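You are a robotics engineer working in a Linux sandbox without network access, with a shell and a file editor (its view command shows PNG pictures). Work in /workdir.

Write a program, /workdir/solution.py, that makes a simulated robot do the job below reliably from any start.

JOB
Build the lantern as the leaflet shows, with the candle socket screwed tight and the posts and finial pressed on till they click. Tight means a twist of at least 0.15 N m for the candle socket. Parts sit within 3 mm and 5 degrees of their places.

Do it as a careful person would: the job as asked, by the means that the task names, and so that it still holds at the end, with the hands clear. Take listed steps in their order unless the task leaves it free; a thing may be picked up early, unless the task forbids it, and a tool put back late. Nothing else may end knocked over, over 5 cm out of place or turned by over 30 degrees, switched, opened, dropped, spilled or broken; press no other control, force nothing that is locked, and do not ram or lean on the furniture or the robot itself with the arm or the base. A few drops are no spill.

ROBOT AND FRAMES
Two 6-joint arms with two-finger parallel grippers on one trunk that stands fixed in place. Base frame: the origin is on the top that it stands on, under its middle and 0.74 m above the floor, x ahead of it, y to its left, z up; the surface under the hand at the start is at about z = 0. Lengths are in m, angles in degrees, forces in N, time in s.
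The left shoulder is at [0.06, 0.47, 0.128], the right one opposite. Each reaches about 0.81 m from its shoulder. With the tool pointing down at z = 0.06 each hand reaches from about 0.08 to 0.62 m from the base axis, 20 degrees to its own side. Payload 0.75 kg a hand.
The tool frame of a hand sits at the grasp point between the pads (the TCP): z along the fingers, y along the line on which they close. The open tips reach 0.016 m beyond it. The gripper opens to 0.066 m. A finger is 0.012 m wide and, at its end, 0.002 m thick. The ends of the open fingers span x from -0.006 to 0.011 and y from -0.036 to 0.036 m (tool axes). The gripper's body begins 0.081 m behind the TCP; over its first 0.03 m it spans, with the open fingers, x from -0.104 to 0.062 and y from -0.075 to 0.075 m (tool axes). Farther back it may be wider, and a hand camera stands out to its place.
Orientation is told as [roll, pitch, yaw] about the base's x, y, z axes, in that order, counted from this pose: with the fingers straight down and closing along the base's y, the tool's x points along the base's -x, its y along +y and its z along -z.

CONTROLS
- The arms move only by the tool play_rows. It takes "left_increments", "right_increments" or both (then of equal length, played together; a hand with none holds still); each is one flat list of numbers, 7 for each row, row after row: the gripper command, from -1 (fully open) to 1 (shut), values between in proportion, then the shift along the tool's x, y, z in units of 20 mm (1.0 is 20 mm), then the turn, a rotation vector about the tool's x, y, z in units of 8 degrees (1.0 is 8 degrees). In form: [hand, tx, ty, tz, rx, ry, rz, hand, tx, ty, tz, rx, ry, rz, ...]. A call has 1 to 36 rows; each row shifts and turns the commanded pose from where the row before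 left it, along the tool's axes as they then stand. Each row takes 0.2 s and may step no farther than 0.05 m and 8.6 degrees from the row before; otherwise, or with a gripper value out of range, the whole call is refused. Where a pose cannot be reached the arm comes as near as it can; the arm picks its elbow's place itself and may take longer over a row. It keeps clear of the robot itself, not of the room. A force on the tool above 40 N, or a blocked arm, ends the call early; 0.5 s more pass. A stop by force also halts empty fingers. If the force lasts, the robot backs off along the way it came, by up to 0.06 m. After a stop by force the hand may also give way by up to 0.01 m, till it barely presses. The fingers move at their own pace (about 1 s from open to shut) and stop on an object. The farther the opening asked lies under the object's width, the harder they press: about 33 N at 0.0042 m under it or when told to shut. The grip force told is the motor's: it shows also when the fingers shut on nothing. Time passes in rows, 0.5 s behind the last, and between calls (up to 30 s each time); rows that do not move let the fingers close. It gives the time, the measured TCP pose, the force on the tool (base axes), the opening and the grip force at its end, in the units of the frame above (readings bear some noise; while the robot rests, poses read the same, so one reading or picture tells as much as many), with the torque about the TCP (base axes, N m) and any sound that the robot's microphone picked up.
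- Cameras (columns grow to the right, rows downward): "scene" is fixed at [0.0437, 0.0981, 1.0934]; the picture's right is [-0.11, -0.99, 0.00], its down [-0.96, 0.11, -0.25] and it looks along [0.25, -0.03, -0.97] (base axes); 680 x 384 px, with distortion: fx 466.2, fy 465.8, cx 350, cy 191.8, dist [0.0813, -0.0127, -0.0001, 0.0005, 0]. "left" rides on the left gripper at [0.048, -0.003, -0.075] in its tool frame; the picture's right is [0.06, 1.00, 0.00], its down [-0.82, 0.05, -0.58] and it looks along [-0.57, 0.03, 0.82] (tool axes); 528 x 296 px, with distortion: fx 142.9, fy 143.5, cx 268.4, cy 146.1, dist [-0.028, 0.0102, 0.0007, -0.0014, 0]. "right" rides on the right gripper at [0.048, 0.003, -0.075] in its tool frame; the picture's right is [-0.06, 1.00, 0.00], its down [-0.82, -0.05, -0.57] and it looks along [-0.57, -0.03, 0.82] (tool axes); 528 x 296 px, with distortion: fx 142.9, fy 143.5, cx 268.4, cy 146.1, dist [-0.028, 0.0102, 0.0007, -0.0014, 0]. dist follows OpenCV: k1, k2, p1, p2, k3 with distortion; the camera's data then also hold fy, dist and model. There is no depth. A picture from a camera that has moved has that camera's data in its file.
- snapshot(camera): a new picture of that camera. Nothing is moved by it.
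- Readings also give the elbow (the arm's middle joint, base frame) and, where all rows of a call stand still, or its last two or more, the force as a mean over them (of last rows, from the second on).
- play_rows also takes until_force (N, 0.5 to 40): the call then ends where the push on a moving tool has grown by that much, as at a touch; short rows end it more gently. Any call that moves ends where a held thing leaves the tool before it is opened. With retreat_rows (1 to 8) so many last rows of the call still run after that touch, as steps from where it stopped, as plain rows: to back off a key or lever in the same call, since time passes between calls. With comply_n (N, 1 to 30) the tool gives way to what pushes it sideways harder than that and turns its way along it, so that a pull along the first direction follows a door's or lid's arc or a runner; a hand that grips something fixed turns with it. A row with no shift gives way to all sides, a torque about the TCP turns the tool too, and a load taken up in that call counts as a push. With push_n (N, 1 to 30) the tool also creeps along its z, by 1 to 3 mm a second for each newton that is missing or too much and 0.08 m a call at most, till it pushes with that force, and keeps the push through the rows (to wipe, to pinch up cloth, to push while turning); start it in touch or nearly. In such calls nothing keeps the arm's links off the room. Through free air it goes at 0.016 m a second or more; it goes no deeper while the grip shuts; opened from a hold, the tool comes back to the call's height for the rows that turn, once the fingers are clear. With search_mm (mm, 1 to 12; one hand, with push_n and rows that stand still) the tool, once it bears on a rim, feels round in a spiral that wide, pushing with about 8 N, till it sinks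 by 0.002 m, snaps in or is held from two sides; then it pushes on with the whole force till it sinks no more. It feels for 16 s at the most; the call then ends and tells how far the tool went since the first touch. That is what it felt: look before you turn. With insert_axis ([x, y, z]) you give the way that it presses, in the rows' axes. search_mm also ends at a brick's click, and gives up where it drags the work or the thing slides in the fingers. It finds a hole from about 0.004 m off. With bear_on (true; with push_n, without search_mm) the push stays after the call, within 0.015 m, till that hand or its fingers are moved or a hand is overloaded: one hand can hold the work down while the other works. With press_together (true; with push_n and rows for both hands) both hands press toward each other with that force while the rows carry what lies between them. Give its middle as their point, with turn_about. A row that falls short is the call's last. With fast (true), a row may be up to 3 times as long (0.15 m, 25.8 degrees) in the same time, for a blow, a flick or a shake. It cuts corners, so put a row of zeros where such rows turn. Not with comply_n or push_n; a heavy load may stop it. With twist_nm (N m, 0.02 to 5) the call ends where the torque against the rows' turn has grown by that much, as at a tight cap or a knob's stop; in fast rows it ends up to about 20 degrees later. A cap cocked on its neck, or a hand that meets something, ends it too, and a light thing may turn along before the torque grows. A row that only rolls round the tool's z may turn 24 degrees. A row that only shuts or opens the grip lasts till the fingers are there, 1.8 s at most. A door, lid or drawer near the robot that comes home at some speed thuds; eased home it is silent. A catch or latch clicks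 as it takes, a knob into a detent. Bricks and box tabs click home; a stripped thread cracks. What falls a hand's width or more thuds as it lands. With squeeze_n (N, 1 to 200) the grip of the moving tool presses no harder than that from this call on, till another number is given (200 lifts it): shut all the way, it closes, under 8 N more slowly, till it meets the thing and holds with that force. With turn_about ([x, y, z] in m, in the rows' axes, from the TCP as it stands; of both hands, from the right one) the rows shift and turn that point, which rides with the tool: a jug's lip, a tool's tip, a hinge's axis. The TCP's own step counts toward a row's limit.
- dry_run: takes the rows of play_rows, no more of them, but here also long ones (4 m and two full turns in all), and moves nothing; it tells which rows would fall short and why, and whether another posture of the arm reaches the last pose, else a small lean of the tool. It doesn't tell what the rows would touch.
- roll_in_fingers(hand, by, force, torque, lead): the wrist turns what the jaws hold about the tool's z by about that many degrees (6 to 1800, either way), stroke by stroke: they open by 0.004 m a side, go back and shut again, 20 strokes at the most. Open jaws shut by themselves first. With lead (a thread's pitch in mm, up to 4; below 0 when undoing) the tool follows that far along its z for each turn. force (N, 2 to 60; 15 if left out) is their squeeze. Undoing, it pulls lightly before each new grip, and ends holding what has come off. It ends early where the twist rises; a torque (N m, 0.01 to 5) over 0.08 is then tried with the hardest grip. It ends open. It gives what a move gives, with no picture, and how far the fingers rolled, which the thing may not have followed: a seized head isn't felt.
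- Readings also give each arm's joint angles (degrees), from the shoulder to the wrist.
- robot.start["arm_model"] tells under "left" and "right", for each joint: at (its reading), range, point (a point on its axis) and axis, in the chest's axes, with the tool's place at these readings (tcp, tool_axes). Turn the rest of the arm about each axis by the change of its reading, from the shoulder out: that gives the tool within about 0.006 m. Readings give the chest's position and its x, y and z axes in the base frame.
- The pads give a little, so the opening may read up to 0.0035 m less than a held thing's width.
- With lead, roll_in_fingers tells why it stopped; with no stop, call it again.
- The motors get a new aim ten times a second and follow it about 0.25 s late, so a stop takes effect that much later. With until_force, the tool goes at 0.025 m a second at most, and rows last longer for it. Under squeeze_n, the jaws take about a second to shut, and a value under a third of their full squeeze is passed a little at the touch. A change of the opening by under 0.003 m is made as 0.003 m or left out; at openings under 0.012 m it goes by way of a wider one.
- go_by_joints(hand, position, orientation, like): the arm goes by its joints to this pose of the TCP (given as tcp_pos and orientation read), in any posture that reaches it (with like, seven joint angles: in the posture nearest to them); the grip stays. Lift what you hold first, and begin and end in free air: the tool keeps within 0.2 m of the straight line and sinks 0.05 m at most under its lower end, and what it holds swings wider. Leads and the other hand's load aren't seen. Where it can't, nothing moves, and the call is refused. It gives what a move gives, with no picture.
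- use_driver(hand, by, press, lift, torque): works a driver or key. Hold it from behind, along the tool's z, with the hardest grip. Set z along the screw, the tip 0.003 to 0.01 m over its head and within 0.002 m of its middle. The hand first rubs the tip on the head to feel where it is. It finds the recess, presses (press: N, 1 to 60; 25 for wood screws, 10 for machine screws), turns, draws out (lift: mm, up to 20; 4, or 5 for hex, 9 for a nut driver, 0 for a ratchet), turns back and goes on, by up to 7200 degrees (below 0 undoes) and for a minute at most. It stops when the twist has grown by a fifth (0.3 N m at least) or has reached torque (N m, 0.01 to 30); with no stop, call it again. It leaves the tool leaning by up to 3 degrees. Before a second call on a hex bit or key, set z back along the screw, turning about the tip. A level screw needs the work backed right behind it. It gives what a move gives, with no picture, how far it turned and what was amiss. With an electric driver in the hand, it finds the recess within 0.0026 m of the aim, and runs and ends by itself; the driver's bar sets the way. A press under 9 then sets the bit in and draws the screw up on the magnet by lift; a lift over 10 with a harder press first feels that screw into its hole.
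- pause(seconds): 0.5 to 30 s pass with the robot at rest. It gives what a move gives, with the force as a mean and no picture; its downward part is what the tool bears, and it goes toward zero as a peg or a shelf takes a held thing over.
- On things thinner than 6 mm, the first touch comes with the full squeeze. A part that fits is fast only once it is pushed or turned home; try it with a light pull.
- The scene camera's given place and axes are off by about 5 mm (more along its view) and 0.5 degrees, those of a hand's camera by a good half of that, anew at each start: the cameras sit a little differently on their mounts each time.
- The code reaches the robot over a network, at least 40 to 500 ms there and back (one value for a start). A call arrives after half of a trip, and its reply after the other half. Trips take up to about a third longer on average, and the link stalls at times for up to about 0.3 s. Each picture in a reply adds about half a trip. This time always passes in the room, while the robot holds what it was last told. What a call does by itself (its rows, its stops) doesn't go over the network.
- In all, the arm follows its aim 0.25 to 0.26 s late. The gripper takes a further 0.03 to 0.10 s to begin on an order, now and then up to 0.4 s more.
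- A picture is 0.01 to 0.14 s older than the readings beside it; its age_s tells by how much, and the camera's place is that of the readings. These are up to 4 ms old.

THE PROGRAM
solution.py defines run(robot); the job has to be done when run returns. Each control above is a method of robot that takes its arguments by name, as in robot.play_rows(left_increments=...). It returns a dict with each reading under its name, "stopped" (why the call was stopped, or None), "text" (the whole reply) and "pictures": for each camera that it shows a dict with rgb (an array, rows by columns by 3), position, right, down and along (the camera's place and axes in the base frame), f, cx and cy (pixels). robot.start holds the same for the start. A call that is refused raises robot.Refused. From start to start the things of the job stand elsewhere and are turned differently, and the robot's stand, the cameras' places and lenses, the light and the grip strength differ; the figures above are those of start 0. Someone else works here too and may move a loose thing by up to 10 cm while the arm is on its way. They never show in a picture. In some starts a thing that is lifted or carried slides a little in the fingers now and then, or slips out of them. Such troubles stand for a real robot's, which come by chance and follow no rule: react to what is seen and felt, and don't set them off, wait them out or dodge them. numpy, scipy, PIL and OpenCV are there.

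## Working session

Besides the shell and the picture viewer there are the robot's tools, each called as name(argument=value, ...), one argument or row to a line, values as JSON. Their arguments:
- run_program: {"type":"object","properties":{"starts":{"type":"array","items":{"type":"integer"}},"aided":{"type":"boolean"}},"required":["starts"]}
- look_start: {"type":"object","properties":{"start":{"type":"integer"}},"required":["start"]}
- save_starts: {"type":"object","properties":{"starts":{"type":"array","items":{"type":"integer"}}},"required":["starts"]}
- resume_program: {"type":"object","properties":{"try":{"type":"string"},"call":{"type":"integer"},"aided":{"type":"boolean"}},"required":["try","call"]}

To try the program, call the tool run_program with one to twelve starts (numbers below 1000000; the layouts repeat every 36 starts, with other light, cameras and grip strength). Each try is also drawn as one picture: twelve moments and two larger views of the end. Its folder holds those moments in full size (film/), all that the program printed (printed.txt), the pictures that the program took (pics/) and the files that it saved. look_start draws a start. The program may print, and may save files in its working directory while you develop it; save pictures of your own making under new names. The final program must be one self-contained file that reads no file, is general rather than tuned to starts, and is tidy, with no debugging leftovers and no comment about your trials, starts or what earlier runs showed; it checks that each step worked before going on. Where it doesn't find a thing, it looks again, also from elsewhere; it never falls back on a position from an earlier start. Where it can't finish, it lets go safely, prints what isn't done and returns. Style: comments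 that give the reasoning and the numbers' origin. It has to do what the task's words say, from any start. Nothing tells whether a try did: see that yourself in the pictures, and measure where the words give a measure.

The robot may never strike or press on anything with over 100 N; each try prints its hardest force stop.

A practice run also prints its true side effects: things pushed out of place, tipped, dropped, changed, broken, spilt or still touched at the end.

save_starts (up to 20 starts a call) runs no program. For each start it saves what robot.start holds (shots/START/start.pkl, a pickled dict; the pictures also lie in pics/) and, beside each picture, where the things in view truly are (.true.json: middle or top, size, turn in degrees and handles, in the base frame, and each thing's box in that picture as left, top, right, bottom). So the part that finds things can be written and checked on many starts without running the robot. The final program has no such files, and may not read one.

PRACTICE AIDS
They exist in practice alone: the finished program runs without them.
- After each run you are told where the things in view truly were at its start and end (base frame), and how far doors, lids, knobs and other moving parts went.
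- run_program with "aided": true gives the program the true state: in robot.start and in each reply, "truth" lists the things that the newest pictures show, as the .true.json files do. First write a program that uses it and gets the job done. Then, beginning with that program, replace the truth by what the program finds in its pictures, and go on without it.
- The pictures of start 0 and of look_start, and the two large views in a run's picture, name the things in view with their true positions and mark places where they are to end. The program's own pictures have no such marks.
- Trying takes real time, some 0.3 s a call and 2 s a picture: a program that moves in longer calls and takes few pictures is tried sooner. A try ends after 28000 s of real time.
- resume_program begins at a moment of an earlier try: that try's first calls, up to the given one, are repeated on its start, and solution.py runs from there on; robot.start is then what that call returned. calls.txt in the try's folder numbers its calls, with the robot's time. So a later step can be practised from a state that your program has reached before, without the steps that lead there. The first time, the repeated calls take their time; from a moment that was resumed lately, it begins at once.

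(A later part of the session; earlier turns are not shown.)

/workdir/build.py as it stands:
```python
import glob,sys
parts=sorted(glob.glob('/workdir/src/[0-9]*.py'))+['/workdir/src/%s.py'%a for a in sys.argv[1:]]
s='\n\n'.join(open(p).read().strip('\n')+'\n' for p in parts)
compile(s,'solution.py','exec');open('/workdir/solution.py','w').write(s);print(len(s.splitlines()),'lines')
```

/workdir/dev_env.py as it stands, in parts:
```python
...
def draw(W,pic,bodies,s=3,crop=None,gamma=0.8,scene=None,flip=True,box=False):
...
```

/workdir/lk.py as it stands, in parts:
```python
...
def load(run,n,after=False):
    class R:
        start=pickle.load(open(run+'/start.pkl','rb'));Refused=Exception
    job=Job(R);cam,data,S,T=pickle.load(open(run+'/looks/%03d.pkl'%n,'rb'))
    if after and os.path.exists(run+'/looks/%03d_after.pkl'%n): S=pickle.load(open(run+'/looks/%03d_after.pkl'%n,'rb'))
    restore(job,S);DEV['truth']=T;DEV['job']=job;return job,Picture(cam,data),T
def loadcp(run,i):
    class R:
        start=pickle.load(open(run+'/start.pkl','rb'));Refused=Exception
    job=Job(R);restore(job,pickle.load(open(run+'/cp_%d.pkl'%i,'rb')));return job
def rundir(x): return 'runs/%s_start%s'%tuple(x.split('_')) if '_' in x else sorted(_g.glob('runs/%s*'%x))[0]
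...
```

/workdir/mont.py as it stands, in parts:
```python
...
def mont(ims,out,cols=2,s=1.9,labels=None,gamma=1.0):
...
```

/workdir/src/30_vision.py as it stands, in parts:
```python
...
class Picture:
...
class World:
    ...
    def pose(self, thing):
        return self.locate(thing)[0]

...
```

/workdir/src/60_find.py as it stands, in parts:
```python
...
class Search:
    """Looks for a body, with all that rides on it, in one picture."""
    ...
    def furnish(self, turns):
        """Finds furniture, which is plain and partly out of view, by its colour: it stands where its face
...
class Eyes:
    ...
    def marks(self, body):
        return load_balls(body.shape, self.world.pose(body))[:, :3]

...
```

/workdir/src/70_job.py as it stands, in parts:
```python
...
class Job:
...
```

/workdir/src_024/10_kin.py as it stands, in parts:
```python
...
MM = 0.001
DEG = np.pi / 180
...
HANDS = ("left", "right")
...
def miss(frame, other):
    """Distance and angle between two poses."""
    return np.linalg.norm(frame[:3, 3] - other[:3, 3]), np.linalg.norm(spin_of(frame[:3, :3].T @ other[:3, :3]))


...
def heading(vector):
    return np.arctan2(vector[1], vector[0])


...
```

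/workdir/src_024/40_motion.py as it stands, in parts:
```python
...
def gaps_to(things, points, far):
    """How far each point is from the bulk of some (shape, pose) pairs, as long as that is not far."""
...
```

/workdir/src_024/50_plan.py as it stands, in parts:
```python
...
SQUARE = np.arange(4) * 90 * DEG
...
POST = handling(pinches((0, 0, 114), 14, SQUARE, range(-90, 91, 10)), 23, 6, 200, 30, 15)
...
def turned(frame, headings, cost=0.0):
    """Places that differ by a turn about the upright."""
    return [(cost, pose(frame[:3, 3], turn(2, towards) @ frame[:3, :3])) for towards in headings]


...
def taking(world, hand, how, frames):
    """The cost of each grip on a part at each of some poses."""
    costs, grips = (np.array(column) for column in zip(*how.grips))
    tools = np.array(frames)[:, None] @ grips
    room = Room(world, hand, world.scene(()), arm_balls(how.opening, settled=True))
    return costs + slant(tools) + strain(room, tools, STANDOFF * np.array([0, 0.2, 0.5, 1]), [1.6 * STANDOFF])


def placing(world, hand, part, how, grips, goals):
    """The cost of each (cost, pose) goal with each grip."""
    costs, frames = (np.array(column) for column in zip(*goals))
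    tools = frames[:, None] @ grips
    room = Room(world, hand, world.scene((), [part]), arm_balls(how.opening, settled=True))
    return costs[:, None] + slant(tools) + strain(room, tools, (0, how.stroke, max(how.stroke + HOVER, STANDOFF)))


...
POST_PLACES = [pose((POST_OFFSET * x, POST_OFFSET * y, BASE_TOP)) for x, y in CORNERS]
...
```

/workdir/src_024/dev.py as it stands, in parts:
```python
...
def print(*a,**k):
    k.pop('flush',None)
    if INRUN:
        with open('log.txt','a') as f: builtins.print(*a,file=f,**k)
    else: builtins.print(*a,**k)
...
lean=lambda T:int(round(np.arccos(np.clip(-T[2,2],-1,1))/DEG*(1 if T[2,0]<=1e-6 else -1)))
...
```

```bash
cd /workdir; cat jtest.py; cat seg.py; cat nt.sh; cat mock.py | head -60; cat f1.txt | tail -n +7 | cut -c1-200
```

```text
from lk import *
import re
rng=np.random.default_rng(1)
def cases(x,kinds):
    r=rundir(x);cur=None
    for l in open(r+'/log.txt'):
        m=re.match(r'SET (.*) on (base|socket|frame|roof) ',l)
        if m: cur=m[1].replace(' pane','').replace(' ','');seq=[];kind='pane' if 'pane' in m[1] else m[1].split()[0]
        m=re.match(r'\s+look(\d+) (\w)(.*)',l)
        if m and cur: seq.append(int(m[1]));last=m[3]
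        m=re.match(r'\s+short ([\d.]+)',l)
        if m and cur:
            if float(m[1])<5 and len(seq)==4 and kind in kinds: yield r,cur,seq
            cur=None
tot=collections.defaultdict(list)
for x in sys.argv[2:]:
  for r,cur,seq in cases(x,sys.argv[1].split(',')):
    j2,_,_=load(r,seq[3],True);ref=body(j2.world,cur).local;out='%s %-6s'%(x,cur)
    for mode,n in(('null',0),('null',2),('slide',0),('slide',0),('swiv',0)):
        job,p1,T=load(r,seq[n]);_,p2,_=load(r,seq[n+1]);w=job.world;b=body(w,cur)
        a=rng.uniform(0,6.28);d=np.eye(4)
        if mode=='slide': d=pose(rng.uniform(5,12)*MM*np.array([np.cos(a),0,np.sin(a)]),turn(1,rng.normal()*2*DEG))
        if mode=='swiv': d=pose(rng.normal(size=3)*(2*MM,0,2*MM),turn(1,rng.choice([-1,1])*rng.uniform(4,30 if b.flat else 12)*DEG))
        b.local=d@ref;w.loosen(b,b.give);P={p.camera:p for p in(p1,p2)};job.eyes.snapshot=lambda c:P[c];t=time.time()
        sh=job.eyes.look([p1.camera,p2.camera],job.base,b)[b]
        e=np.linalg.norm((b.local-ref)[:3,3])/MM;tot[mode].append(e);out+=' | %s %.2f %4.1f%s'%(mode,sh or 0,e,'*' if e>2.5 else ' ');tot['t'].append(time.time()-t)
    if '*' in out: print(out)
print({k:(len(v),int((np.array(v)>2.5).sum()),round(float(np.median(v)),1)) for k,v in tot.items()})
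import sys,re
# seg.py RUN_START pattern [nth] [lines] : compact log from the nth match
r='runs/%s_start%s/log.txt'%tuple(sys.argv[1].split('_'));L=open(r).read().split('\n')
hits=[i for i,l in enumerate(L) if re.search(sys.argv[2],l)];nth=int(sys.argv[3]) if len(sys.argv)>3 else 0;n=int(sys.argv[4]) if len(sys.argv)>4 else 40;back=int(sys.argv[5]) if len(sys.argv)>5 else 0
out=[]
for l in L[max(hits[nth]-back,0):hits[nth]+n]:
    l=re.sub(r' +',' ',l).strip()
    if re.match(r'#\d+ t\d+ . r[356] F',l) and 'row' not in l and not re.search(r'F\[.*\d\d',l): continue
    l=re.sub(r"row (\d+) \(\w+ hand\): force on tool changed by as much as was asked",r'STOP\1',l).replace("{'until_force': 10}",'UF')
    l=re.sub(r'(base|holder|rack):([\d.]+)\((0\.\d) 0\.\dd\)E\[[^\]]*\]',r'\1:\2',l);l=re.sub(r' t\d+','',l)
    if l.startswith('err') and out: out[-1]+=' '+l if ' err ' not in out[-1] and out[-1][0]=='#' else ''
    else: out.append(l)
print('\n'.join(l[:170] for l in out))
#!/bin/bash
# nt.sh RUN : compact notes
for d in runs/$1_*; do echo "--- $d"; grep -v "k1   search" $d/notes.txt | sed -E 's/^t([0-9]+) #([0-9]+) k([0-9]+) +/\1 #\2 k\3 /; s/ cpu [0-9]+//; s/== ([0-9]+) .*/=\1/' | awk '/ =[0-9]+$/{printf "%s(t%s) ",$4,$1; e=1; next} {if(e)print ""; e=0; print substr($0,1,170)} END{print ""}'; done
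# kinematic dry run of the whole job on true layouts: python3 mock.py 0 1 2
from dev_env import *
import feas,traceback
lean=lambda T:int(round(np.arccos(np.clip(-T[2,2],-1,1))/DEG*(1 if T[2,0]<=1e-6 else -1)))
class Mock:
    class Refused(Exception): pass
    def __init__(s,i):
        s.start=start(i);s.cmd={h:read_pose(s.start,h) for h in HANDS};s.q={h:solve(h,s.cmd[h]) for h in HANDS};s.w={h:OPEN for h in HANDS};s.t=0;s.turn=0;s.calls=0;s.gap=1
    def play_rows(s,**k):
        h='left' if 'left_increments' in k else 'right';rows=np.reshape(k[h+'_increments'],(-1,7));assert 1<=len(rows)<=36;stopped=None
        for r in rows:
            assert np.linalg.norm(r[1:4])*.02<=.05 and np.linalg.norm(r[4:])*8<=(24 if not r[1:6].any() else 8.6)
            s.cmd[h]=s.cmd[h]@pose(r[1:4]*.02,spin(r[4:]*8*DEG));q=solve(h,s.cmd[h]);d=q-s.q[h];s.q[h]+=np.sign(d)*np.maximum(abs(d)-lag(q),0)
            s.t+=.3 if 'twist_nm' in k else max(.2,np.linalg.norm(r[1:4])*.02/.025) if 'until_force' in k else .2
            if 'twist_nm' in k:
                s.turn+=r[6]*8
                if s.turn>1080: stopped='grew';s.cmd[h]=forward(h,s.q[h]);break
        s.t+=1.1;s.calls+=1
        s.w[h]=OPEN*(1-rows[-1,0])/2 or s.how.width-1.5*MM
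        out=dict(stopped=stopped,heard='snap',time=s.t)
        for g in HANDS:
            T=forward(g,s.q[g]);out[g+'_tcp_pos']=T[:3,3];out[g+'_orientation']=Rotation.from_matrix(T[:3,:3]@FINGERS_DOWN).as_euler('xyz',degrees=True);out[g+'_width']=s.w[g]
        return out
def look(self,hand,*bodies,**k):
    self.arms.robot.t+=.5;self.confirmed.update(dict.fromkeys(bodies,1));return {b:1. for b in bodies if b is not None and not b.fast}
Eyes.look=look;Eyes.check_table=lambda s:None;Eyes.see_fingers=lambda s,p:None
def overlook(self,*a):
    W=self.arms.robot.W
    for k,b in W.bodies.items():
        if k in self.world.bodies: self.world.put(self.world.bodies[k],W.pose(b),doubt(1,0,1,0))
Eyes.overlook=overlook
_ap=Job.approach
def ap(self,part,how,hand,grip): self.arms.robot.how=how;return _ap(self,part,how,hand,grip)
Job.approach=ap
_tk=Job.take
def tk(self,part,how,plan): OUT.append('%s:%s%d(%.0f)'%(part.name[:3],plan.hand[0],lean(self.world.pose(part)@plan.grip),plan.cost));return _tk(self,part,how,plan)
Job.take=tk
_sd=Job.set_down
def sd(self,part,how,carrier,place): OUT[-1]+='%d%s'%(lean(self.world.pose(carrier)@place@inverse(part.local)),'' if carrier else 'R');return _sd(self,part,how,carrier,place)
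Job.set_down=sd
_sw=Job.sweep
def sw(self): r=_sw(self);OUT.append('sw%s%.0f'%(r[0][0],r[2]/DEG));return r
Job.sweep=sw
_lo=lookout
def lookout(*a,**k):
    r=_lo(*a,**k)
    if len(a)>3 and r[0]>5.5: OUT[-1]+='!L%.0f'%min(r[0],99)
    return r
_do=Job.draw_out
def do(self,part):
    a=self.world.pose(part);_do(self,part);d=miss(a,self.world.pose(part))[0]
    if d>1e-3:
        w=self.world;OUT[-1]+='D%.0f/%.0f'%((a-w.pose(part))[0,3]/MM,gaps_to(w.scene((),[part,self.shelves]),self.eyes.marks(part)-12*MM*UP,.05).min()/MM)
Job.draw_out=do
if __name__=='__main__':
  for i in map(int,sys.argv[1:]):
    R=Mock(i);R.W=feas.world(i);OUT=[];t=time.time()
    try:
        job=Job(R)
        for name,step in job.steps():
```

```bash
cd /workdir; export OMP_NUM_THREADS=1 OPENBLAS_NUM_THREADS=1; python3 build.py dev; timeout 500 python3 -u jtest.py pane 024_53 024_55 024_56 024_7 024_52 023_6 023_8 023_12 2>&1 | tail -22 | cut -c1-170
```

```text
2459 lines
024_53 red    | null 0.95  0.5  | null 0.93  0.7  | slide 0.95  1.0  | slide 0.94  0.7  | swiv 0.83  7.4*
024_55 blue   | null 0.89  0.5  | null 0.97  0.7  | slide 0.88  1.4  | slide 0.88  0.5  | swiv 0.75  3.3*
024_7 red    | null 0.93  0.8  | null 0.57  0.6  | slide 0.88  0.5  | slide 0.89  4.0* | swiv 0.87  1.3 
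024_52 blue   | null 0.96  2.1  | null 0.94  1.6  | slide 0.97  2.3  | slide 0.96  3.4* | swiv 0.83  3.5*
024_52 red    | null 0.99  1.2  | null 0.96  0.4  | slide 0.98  1.0  | slide 0.99  3.0* | swiv 0.96  0.8 
024_52 yellow | null 0.68  3.2* | null 0.68  1.0  | slide 0.77 12.9* | slide 0.64  7.6* | swiv 0.67  2.9*
023_6 blue   | null 0.97  0.7  | null 0.99  0.7  | slide 0.98  0.7  | slide 0.97  1.1  | swiv 0.91  7.2*
023_6 red    | null 0.91  1.0  | null 0.90  0.9  | slide 0.91  0.9  | slide 0.91  0.9  | swiv 0.80  3.6*
023_8 green  | null 0.99  4.5* | null 0.99  0.5  | slide 0.99  4.1* | slide 0.99  4.9* | swiv 0.69  6.2*
023_8 red    | null 0.83  0.8  | null 0.88  1.3  | slide 0.83  1.4  | slide 0.83  1.4  | swiv 0.67  6.2*
{'null': (64, 2, 0.6), 't': (160, 0, 0.7), 'slide': (64, 7, 1.1), 'swiv': (32, 8, 1.1)}
```

```bash
cd /workdir; ./nt.sh 024 2>/dev/null | awk '/^---/{p=($2~/start57$/||$2~/start60$/||$2~/start54$/)} p' | cut -c1-170 | head -90
```

```text
--- runs/024_start54
0 #1 k0 snapshot keys ['stopped', 'text', 'taken', 'truth', 'pictures'] None 
42 #4 k2 search socket scene k2 0.3141967944846766 m0.44 err 451 2s
153 #28 k13 search socket left k13 0.3702529745483752 m0.52 err 468 0s
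166 #33 k16 search dish scene k16 0.21482186195505415 m0.28 err 115 0s
176 #38 k19 search dish scene k19 0.2350442841646985 m0.37 err 273 0s
=0(t195) 
195 #44 k23 TROUBLE no grip takes the dish to its place 
195 #46 k25 TROUBLE no grip takes the dish to its place regrip
195 #48 k27 TROUBLE no grip takes the dish to its place 
195 #50 k29 TROUBLE no grip takes the dish to its place regrip
195 #52 k31 GAVE UP the drip dish

--- runs/024_start57
0 #1 k0 snapshot keys ['stopped', 'text', 'taken', 'truth', 'pictures'] None 
=0(t121) 
164 #51 k19 #51 t164 l r5  F[ 2 -4  3] w53.6 row 5 (left hand): force on tool passed its limit at 47 N (readings are from after stop) 
164 #51 k19 TROUBLE a move was cut short: stopped in row 5 (left hand): the force on the tool passed its limit at 47 N (the readings are from after the stop); the command
166 #54 k21 TROUBLE there is no room for the left arm regrip
168 #56 k22 SET dish on None lean -29
=1(t227) =2(t379) =3(t439) =4(t507) =5(t572) =6(t620) 
620 #271 k86 TROUBLE no grip takes the post 1 to its place 
620 #273 k88 TROUBLE no grip takes the post 1 to its place regrip
620 #275 k90 TROUBLE no grip takes the post 1 to its place 
620 #277 k92 TROUBLE no grip takes the post 1 to its place regrip
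620 #279 k94 GAVE UP the fourth post

--- runs/024_start60
0 #1 k0 snapshot keys ['stopped', 'text', 'taken', 'truth', 'pictures'] None 
=0(t102) =1(t158) 
179 #59 k23 SET socket on None lean -18
=2(t349) =3(t400) =4(t456) =5(t513) =6(t554) 
615 #251 k86 TROUBLE the base is not where it was 
662 #269 k93 short 15.3
679 #280 k97 short 13.7
697 #292 k101 short 12.3
718 #305 k105 short 11.7
741 #319 k109 short 6.6
776 #342 k118 TRUE MOVE base [-1. 33.  0.] 12.0
776 #343 k119 TROUBLE the post 3 is not where it was regrip
776 #344 k120 search base scene k120 0.2789244473597195 m0.28 err 4 2s
1185 #451 k180 TROUBLE the post 3 is nowhere to be seen 
=7(t1185) 
1231 #470 k189 TROUBLE the base is not where it was 
1341 #517 k207 short 25.0
1363 #528 k211 short 25.0
1388 #541 k215 short 25.0
1410 #552 k219 short 25.3
1435 #565 k223 short 24.9
1457 #577 k227 short 24.8
1461 #578 k227 TROUBLE the blue pane stays 23 mm from its place regrip
1542 #618 k242 short 25.8
1565 #630 k246 short 25.7
1590 #643 k250 short 25.1
1611 #654 k254 short 24.8
1632 #665 k258 short 25.1
1654 #676 k262 short 25.3
1657 #677 k262 TROUBLE the blue pane stays 23 mm from its place 
1680 #690 k268 short 25.0
1703 #702 k272 short 24.6
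1729 #715 k276 short 24.1
1752 #727 k280 short 24.5
1779 #741 k284 short 23.8
1811 #755 k288 short 24.7
1815 #756 k288 TROUBLE the blue pane stays 23 mm from its place regrip
1853 #774 k296 GAVE UP the green and blue panes
```

```bash
cd /workdir; export OMP_NUM_THREADS=1 OPENBLAS_NUM_THREADS=1; python3 seg.py 024_57 'TAKE dish' 0 34 | cut -c1-150; grep -A3 "^#51 " runs/024_start57/texts.txt | head -5 | cut -c1-900; grep -E "TAKE|SET" runs/024_start57/log.txt
```

```text
TAKE dish left lean -12 cost 1.3
#32 l r3 F[ 2 -5 1] w65.9
#33 l r33 F[0 0 3] w65.9
#34 l r6 F[ 0 -1 3] w65.9 err [1.0 -0.2 0.7]mm [0.1 0.1 -0.1]d
look15 l base:1.00 dish:0.85(0.2 0.0d)E[2.6 1.0 0.4]
#36 l r5 F[ 2 -1 2] w65.9
#37 l r5 F[3 0 3] w65.9
#38 l r8 UF F[ 2 -1 3] w65.9 err [-0.8 1.4 1.0]mm [0.0 0.1 -0.0]d
short 1.0
look16 l dish:0.93(0.0 0.0d)E[2.6 1.0 0.4]
#40 l r3 {'squeeze_n': 6} F[ 3 -1 4] w53.4
#41 l r11 F[ 0 0 -6] w53.6 err [-1.8 0.3 0.6]mm [-0.2 -0.3 -0.0]d
SET dish on base lean -12
#43 l r15 F[ 0 -1 1] w53.6 err [-0.2 2.2 -6.0]mm [0.9 0.1 -0.1]d
look18 l base:0.97 dish:0.97(3.2 15.5d)E[0.1 -0.1 0.5]
#45 l r7 F[-2 5 13] w53.6
#46 l r5 F[-2 5 18] w53.6
#47 l r5 F[-2 4 25] w53.6
#48 l r5 F[-2 4 26] w53.6
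#49 l r5 F[-3 7 32] w53.6
look19 l base:0.97 dish:0.87(0.1 1.3d)E[0.2 0.1 1.1]
#51 l r5 F[ 2 -4 3] w53.6 row 5 (left hand): force on tool passed its limit at 47 N (readings are from after stop)
a move was cut short: stopped in row 5 (left hand): the force on the tool passed its limit at 47 N (the readings are from after the stop); the command
TROUBLE a move was cut short: stopped in row 5 (left hand): the force on the tool passed its limit at 47 N (the readings are from after the stop); the
#52 l r5 F[-1 0 -5] w53.6 err [0.1 -0.3 -2.8]mm [0.5 0.1 0.1]d
SET dish on base lean -29
there is no room for the left arm
TROUBLE there is no room for the left arm regrip
#51 play_rows
time: 163.7
left_tcp_pos: [0.1975, 0.0476, 0.0857]
left_orientation: [-2.0, 26.6, -55.4]
TAKE dish left lean -12 cost 1.3
SET dish on base lean -12
SET dish on base lean -29
SET dish on None lean -29
TAKE dish left lean -12 cost 1.4
SET dish on base lean -12
TAKE socket left lean -36 cost 1.9
SET socket on base lean 54
TAKE candle left lean 0 cost 0.0
SET candle on socket lean -1
TAKE post 2 left lean 20 cost 0.3
SET post 2 on base lean 20
TAKE post 3 left lean 10 cost 0.1
SET post 3 on base lean 10
TAKE post 4 left lean 0 cost 0.0
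SET post 4 on base lean 0
```

```bash
cd /workdir; export OMP_NUM_THREADS=1 OPENBLAS_NUM_THREADS=1; cat lk.py | head -40; sed -n '/def stand_shape/,/^def /p;/def limb_shapes/,/^def /p' src/20_shapes.py; sed -n '/def joint_room/,/^def /p' src/10_kin.py; ls runs/024_start57 runs/024_start57/film | head -50 | tr '\n' ' '
```

```text
# python3 lk.py RUN n1,n2,... body1,body2 [box] [b]
from dev_env import *
exec(open('src/dev.py').read())
def load(run,n,after=False):
    class R:
        start=pickle.load(open(run+'/start.pkl','rb'));Refused=Exception
    job=Job(R);cam,data,S,T=pickle.load(open(run+'/looks/%03d.pkl'%n,'rb'))
    if after and os.path.exists(run+'/looks/%03d_after.pkl'%n): S=pickle.load(open(run+'/looks/%03d_after.pkl'%n,'rb'))
    restore(job,S);DEV['truth']=T;DEV['job']=job;return job,Picture(cam,data),T
def loadcp(run,i):
    class R:
        start=pickle.load(open(run+'/start.pkl','rb'));Refused=Exception
    job=Job(R);restore(job,pickle.load(open(run+'/cp_%d.pkl'%i,'rb')));return job
def rundir(x): return 'runs/%s_start%s'%tuple(x.split('_')) if '_' in x else sorted(_g.glob('runs/%s*'%x))[0]
def body(w,n): return next(b for k,b in w.bodies.items() if k.replace(' pane','').replace(' ','')==n)
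import glob as _g
if __name__=='__main__':
    ims=[];box=int(sys.argv[4]) if len(sys.argv)>4 else 0
    items=[x.split(':') if ':' in x else (sys.argv[1],x) for x in sys.argv[2].split(',')];N=len(items);cols=min(N,4 if N in(4,7,8) else 3)
    for r,n in items:
        job,pic,T=load(rundir(r),int(n),not(len(sys.argv)>5 and sys.argv[5]=='b'));w=job.world
        B=[body(w,b) for b in sys.argv[3].split(',') if b!='-']
        s=max(1,min(6,(1500//cols)//box)) if box else (2 if N<3 else 1)
        im=draw(w,pic,[b for b in B if b.known] if '-' not in sys.argv[3] else [],s=s,box=False,flip=False)
        if box:
            b=B[-1];c=pic.pixels(carry(inverse(w.camera(pic.camera)[0])@w.pose(b),b.shape.corners.mean(0)))
            x0,y0=np.clip(c-box/2,0,pic.size-box).astype(int);im=im[y0*s:(y0+box)*s,x0*s:(x0+box)*s]
        ims.append(im[::-1,::-1] if pic.camera!='scene' else im)
    mont(ims,'v/a.png',cols=cols if box else 1 if N<3 else 2,s=1,labels=[n for r,n in items])
def limb_shapes():
    """Upper arm and forearm, each in its own frame, stout enough to cover their motors."""
    upper, fore = Shape(), Shape()
    for limb, half, low, high, x in ((upper, (35, 55), -30, 320, 0), (upper, (60, 55), 260, 345, 35),
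                                     (fore, (35, 55), -30, 90, 0), (fore, (30, 30), 90, 210, 0),
                                     (fore, (40, 45), 200, 335, 0)):
        limb.box("robot", half, low, high, at=(x, 0)).fills(half, low, high, at=(x, 0))
    return upper.padded(ARM_GAP), fore.padded(ARM_GAP)


def stand_shape():
def stand_shape():
    """The arms' feet, the pole between them with its head, and the wall on the right at its nearest."""
    shape = Shape().lathe("robot", [(58, 0), (58, 30), (40, 90)]).fills(58, 0, 90)
    shape.piece("robot", [(x + dx, y, z) for x, z in ((0, 60), (-165, 565)) for dx in (-22, 22) for y in (-20, 20)])
    for y in (470, -470):
        shape.lathe("robot", [(105, 0), (105, 15), (70, 15), (60, 130)], at=(60, y))
        # The robot itself keeps its hands this far from the feet, as dry_run tells.
        shape.box("robot", (60, 45), 0, 50, at=(-60, y)).fills(112, 0, 88, at=(60, y)).fills(64, 0, 155, at=(60, y))
    shape.box("robot", (38, 52), 660, 720, at=(-115, 0)).box("robot", (22, 20), 550, 740, at=(-160, 0))
    for z in range(90, 600, 85):
        shape.fills((38, 22), z, z + 85, at=((18 - z) / 3.06, 0))
    return shape.fills((70, 55), 600, 750, at=(-130, 0)).fills((900, 20), 0, 900, at=(0, -660))


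def joint_room(joints):
    """How far the joint nearest to the end of its range is from it; below 0 is out of reach. So is a
    wrist within 6 cm of the first joint's axis, where rows cannot steer that joint."""
    lean, bend = joints[..., 1], joints[..., 2]
    out = UPPER_ARM[0] * np.cos(lean) + UPPER_ARM[2] * np.sin(lean) + FOREARM * np.sin(lean + bend)
    return np.minimum(np.minimum(joints - JOINT_LOW, JOINT_HIGH - joints).min(axis=-1), (out - 0.06) / FOREARM)


def tool_axes(towards, lean):
runs/024_start57: calls.txt cp_0.pkl cp_1.pkl cp_2.pkl cp_3.pkl cp_4.pkl cp_5.pkl cp_6.pkl film film.png log.txt looks notes.txt pics printed.txt solution.py start.pkl texts.txt  runs/024_start57/film: 00_0s.png 01_71s.png 02_121s.png 03_167s.png 04_214s.png 05_312s.png 06_402s.png 07_527s.png 08_591s.png 09_627s.png 10_634s.png 11_650s.png 
```

View /workdir/runs/024_start57/film/03_167s.png

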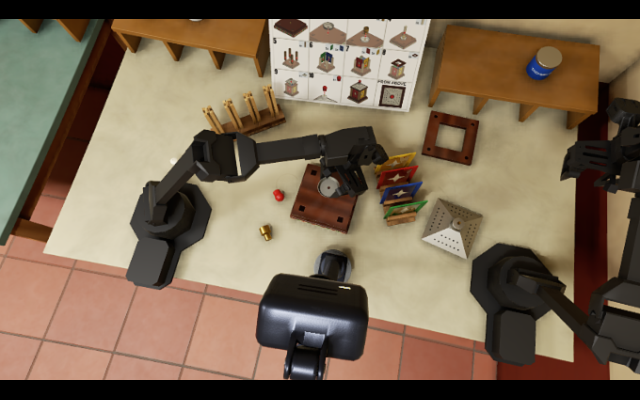

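View /workdir/runs/024_start57/film/11_650s.png

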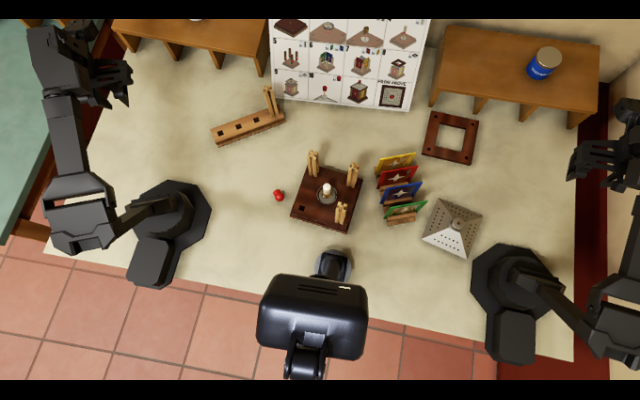

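```bash
cd /workdir; export OMP_NUM_THREADS=1 OPENBLAS_NUM_THREADS=1; cat > t1.py <<'E'
from lk import *
job=loadcp('runs/024_start57',6);w=job.world
post=job.posts[0];base=w.pose(job.base)
print(w.pose(post)[:3,3],w.pose(job.leaflet)[:3,3],heading(w.pose(job.leaflet)[:3,0])/DEG,w.pose(job.shelves)[:3,3])
holes=[hole for hole in POST_PLACES if all(miss(p.local,hole)[0]>.01 for p in job.posts if p.fast)]
for hand in HANDS:
    c=taking(w,hand,POST,[w.pose(post)])[0];print(hand,np.isfinite(c).sum(),c.min())
    g=np.array([g for _,g in POST.grips]);p=placing(w,hand,post,POST,g,turned(base@holes[0],SQUARE)).min(0);print(np.isfinite(p).sum(),p.min())
    for k in np.flatnonzero(np.isfinite(c)): print('  ',k,lean(w.pose(post)@g[k]),c[k],p[k])
for b in (job.leaflet,job.shelves):
    print(b.name,gaps_to([(b.shape,w.pose(b))],job.eyes.marks(post),.2).min())
E
python3 t1.py; sed -n '/^def leaflet_shape/,/^def hand_shape/p' src/20_shapes.py | head -60; tail -n +7 f1.txt | cut -c1-170
```

```text
[0.4 0.3 0. ] [0.3 0.1 0. ] 2.6941123304476524 [ 0.5  0.1 -0. ]
left 0 inf
76 0.006023212104774129
right 0 inf
16 0.7286953928703255
leaflet -0.029382951058379188
shelves 0.12612790286331713
def leaflet_shape(half=210, high=305):
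    shape = Shape().box("paper", (1, half), 0, high).fills((30, half), 0, high, at=(28, 0))
    return shape.plain((0, -half - 30, -18), (0, half + 30, high + 24))


# Where the posts stand along their holder's x and the panes along their rack's y.
POST_SLOTS = np.array([-84, -28, 28, 84]) * MM
PANE_SLOTS = np.array([-69, -23, 23, 69]) * MM


def finger_shape(width, tip=16, near=8.3, far=-1.5, root=-28, flare=7.6, slope=25, side=19.8):
    """The two fingers' sharp edges in the tool frame, which show where the hand camera sits."""
    shape = Shape()
    for s in (1, -1):
        def at(x, y, z):
            return np.array([x, s * (width / MM / 2 + y), z])
        a, b, c, d = at(near, 0, tip), at(far, 0, tip), at(root, flare, -55), at(side, slope, -40)
        shape.piece("finger", [a, b, c, d, at(near, 1.5, tip), at(far, 1.5, tip), at(root, slope, -55)])
        shape.lines += [(a * MM, b * MM), (b * MM, (b + 0.85 * (c - b)) * MM),
                        (at(near, 1.5, tip) * MM, (0.4 * at(near, 1.5, tip) + 0.6 * d) * MM)]
    return shape


ARM_GAP = 12 * MM       # extra room round an arm: between two arms the errors of both add up


@functools.lru_cache(None)
def hand_shape(width):
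024_57 bas:9/0.74 rac:? hol:12/0.63 fra:4/0.84 roo:6/0.88 fin:10/0.66 soc:11/0.47 dis:13/0.81 can:15/0.63 50s
024_60 bas:9/0.64 rac:? hol:? fra:18/0.77 roo:16/0.76 fin:15/0.54 soc:9/0.42 dis:16/0.80 can:12/0.80 39s
024_52 bas:2/0.68 rac:? hol:? fra:1/0.77 roo:2/0.76 fin:1/0.65 soc:1/0.50 dis:1/0.82 can:1/0.75 49s
024_53 bas:4/0.70 rac:? hol:6/0.58 fra:4/0.79 roo:5/0.76 fin:5/0.67 soc:5/0.60 dis:3/0.71 can:4/0.74 48s
024_55 bas:4/0.73 rac:? hol:7/0.58 fra:1/0.76 roo:3/0.71 fin:9/0.54 soc:6/0.46 dis:5/0.77 can:6/0.66 48s
024_7 bas:5/0.64 rac:? hol:6/0.58 fra:5/0.77 roo:5/0.86 fin:7/0.60 soc:6/0.57 dis:6/0.86 can:6/0.82 50s
```

```bash
cd /workdir; export OMP_NUM_THREADS=1 OPENBLAS_NUM_THREADS=1; cat tf4.py; cat > t2.py <<'E'
from lk import *
ims=[]
for x in sys.argv[1:]:
    r=rundir(x)
    class R:
        start=pickle.load(open(r+'/start.pkl','rb'));Refused=Exception
    job=Job(R);w=job.world
    cam,data,S,T=pickle.load(open(r+'/looks/002.pkl','rb'))
    w.joints.update(S['joints']);p=Picture(cam,data)
    Search(w,p,job.leaflet).furnish(np.arange(-16,17,4)*DEG);Search(w,p,job.shelves).furnish([0])
    print(x,cam,w.pose(job.leaflet)[:2,3]/MM,round(heading(w.pose(job.leaflet)[:3,1])/DEG-90),w.pose(job.shelves)[:2,3]/MM)
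    ims.append(draw(w,p,[job.leaflet,job.shelves],s=1,box=False,flip=False)[:190])
mont(ims,'v/a.png',cols=2,s=1,labels=sys.argv[1:])
E
python3 t2.py 024_57 024_58 024_60 024_54 024_52 024_15
```

```text
from lk import *
for x in sys.argv[1:]:
    job,pic,T=load(rundir(x),2);w=job.world;w.restore(job.eyes.blank);t0=time.time()
    for b in job.eyes.things: job.eyes.lose(b,TABLE)
    job.eyes.snapshot=lambda c:pic
    job.eyes.overlook(job.leaflet,job.shelves);out=x
    for b in job.eyes.things:
        t=truth_of(w,b) if b.known else None
        out+=' %s:%s'%(b.name[:3],'NONE' if not b.known else '?' if t is None else '%.0f/%.2f'%(np.linalg.norm((centre(w,b)-t['centre'])[:2])/MM,Search(w,pic,b).merit(1)))
    print(out,'%.0fs'%(time.time()-t0),flush=True)
    if x in('024_58',): mont([draw(w,pic,[job.shelves,job.leaflet],s=1,flip=False)[:230]],'v/b.png',cols=1,s=1)
024_57 scene [507.4  74.1] 4 [554.4  70.3]
024_58 scene [541.3 106.2] 0 [540.9  85.3]
024_60 scene [520.5 140.6] 4 [544.  175.1]
024_54 scene [536.3  75.1] 0 [538.8  76.1]
024_52 scene [540.3  67.3] 0 [539.   65.8]
024_15 scene [494.   89.6] 2 [542.7  72.2]
```

View /workdir/v/a.png

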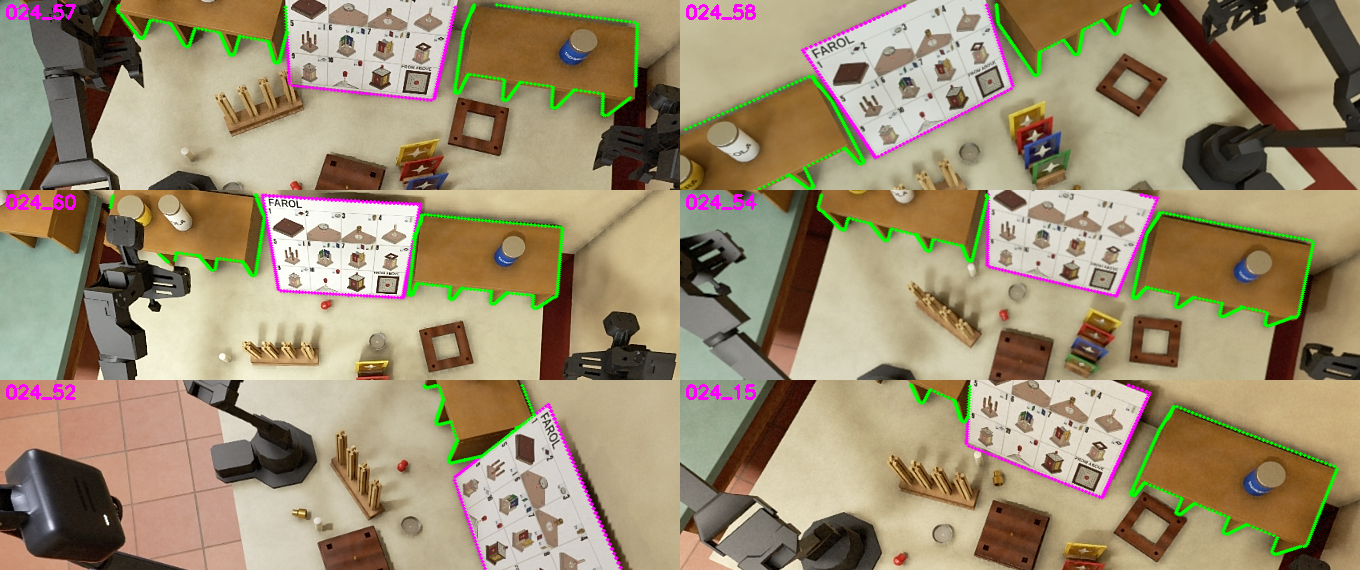

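```bash
cd /workdir; export OMP_NUM_THREADS=1 OPENBLAS_NUM_THREADS=1; grep -n -A8 "^class Trouble\|^class Missing\|^class NoWay\|^def miss\|^def raised\|^def hidden" src/*.py | cut -c1-170 | head -70; sed -n '/^def post_shape/,/^def frame_shape/p' src/20_shapes.py
```

```text
src/10_kin.py:28:class Trouble(Exception):
src/10_kin.py-29-    """A step did not work; the text says what was seen or felt."""
src/10_kin.py-30-
src/10_kin.py-31-
src/10_kin.py:32:class NoWay(Trouble):
src/10_kin.py-33-    """An arm cannot get to a pose; nothing has moved."""
src/10_kin.py-34-
src/10_kin.py-35-
src/10_kin.py:36:class Missing(Trouble):
src/10_kin.py-37-    """A thing is not where it was thought to be."""
src/10_kin.py-38-
src/10_kin.py-39-    def __init__(self, body, text="is not where it was"):
src/10_kin.py-40-        super().__init__(f"the {body.name} {text}")
src/10_kin.py-41-        self.body = body
src/10_kin.py-42-
src/10_kin.py-43-
src/10_kin.py-44-# ---------------------------------------------------------------------------------- poses
--
src/10_kin.py:87:def raised(frames, height):
src/10_kin.py-88-    result = np.array(frames)
src/10_kin.py-89-    result[..., 2, 3] += height
src/10_kin.py-90-    return result
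src/10_kin.py-91-
src/10_kin.py-92-
src/10_kin.py:93:def miss(frame, other):
src/10_kin.py-94-    """Distance and angle between two poses."""
src/10_kin.py-95-    return np.linalg.norm(frame[:3, 3] - other[:3, 3]), np.linalg.norm(spin_of(frame[:3, :3].T @ other[:3, :3]))
src/10_kin.py-96-
src/10_kin.py-97-
src/10_kin.py-98-def lever(offset):
src/10_kin.py-99-    """Turns the twist of a frame into that of a point fixed to it at this offset."""
src/10_kin.py-100-    result = np.eye(6)
src/10_kin.py-101-    result[:3, 3:] = np.cross(offset, np.eye(3))
--
src/30_vision.py:79:def hidden(scene, eye, points, margin=0.01):
src/30_vision.py-80-    """The share of some points that lie more than a margin behind something."""
src/30_vision.py-81-    depth = first_hits(scene, eye, unit(points - eye))[0]
src/30_vision.py-82-    return np.sum(depth < np.linalg.norm(points - eye, axis=1) - margin) / max(len(points), 1)
src/30_vision.py-83-
src/30_vision.py-84-
src/30_vision.py-85-class Edges:
src/30_vision.py-86-    """The edges that a picture should show of some shapes that move as one, with the colour step
src/30_vision.py-87-    expected at each. The parts are (shape, pose on the frame) pairs; they may hide each other."""
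def post_shape(half=11.5, high=130.1, peg=4.2, tip=141.7, groove=2.6):
    shape = Shape(creases=True).box("pine", half, 0, high).box("pine", 6.5, -14, 0)
    shape.box("groove", (half + 0.05, groove), 0.1, high - 8).box("groove", (groove, half + 0.05), 0.1, high - 8)
    # The grooves run out into funnels, so their ends show no edge.
    shape.lines = [(a, b) for a, b in shape.lines if a[2] != b[2] or a[2] not in (0.1 * MM, (high - 8) * MM)]
    return shape.lathe("pine", [(peg, high), (peg, high + 5), (1.5, tip)]).fills((11.5, 11.5), 0, 130).fills(5, -14, 141)


def pane_shape(colour, half=47.8, thick=1.95, high=127.8, border=10.8):
    shape = Shape().box(colour + " glass", (half - border, 0.6), border, high - border)
    for side in (1, -1):
        shape.box(colour, (border / 2, thick), 0, high, at=(side * (half - border / 2), 0))
    shape.box(colour, (half - border, thick), 0, border).box(colour, (half - border, thick), high - border, high)
    return shape.fills((48, 2), 0, 128)


def frame_shape(outer=71.8, inner=40.2, high=12.8, hole=5.4):
```

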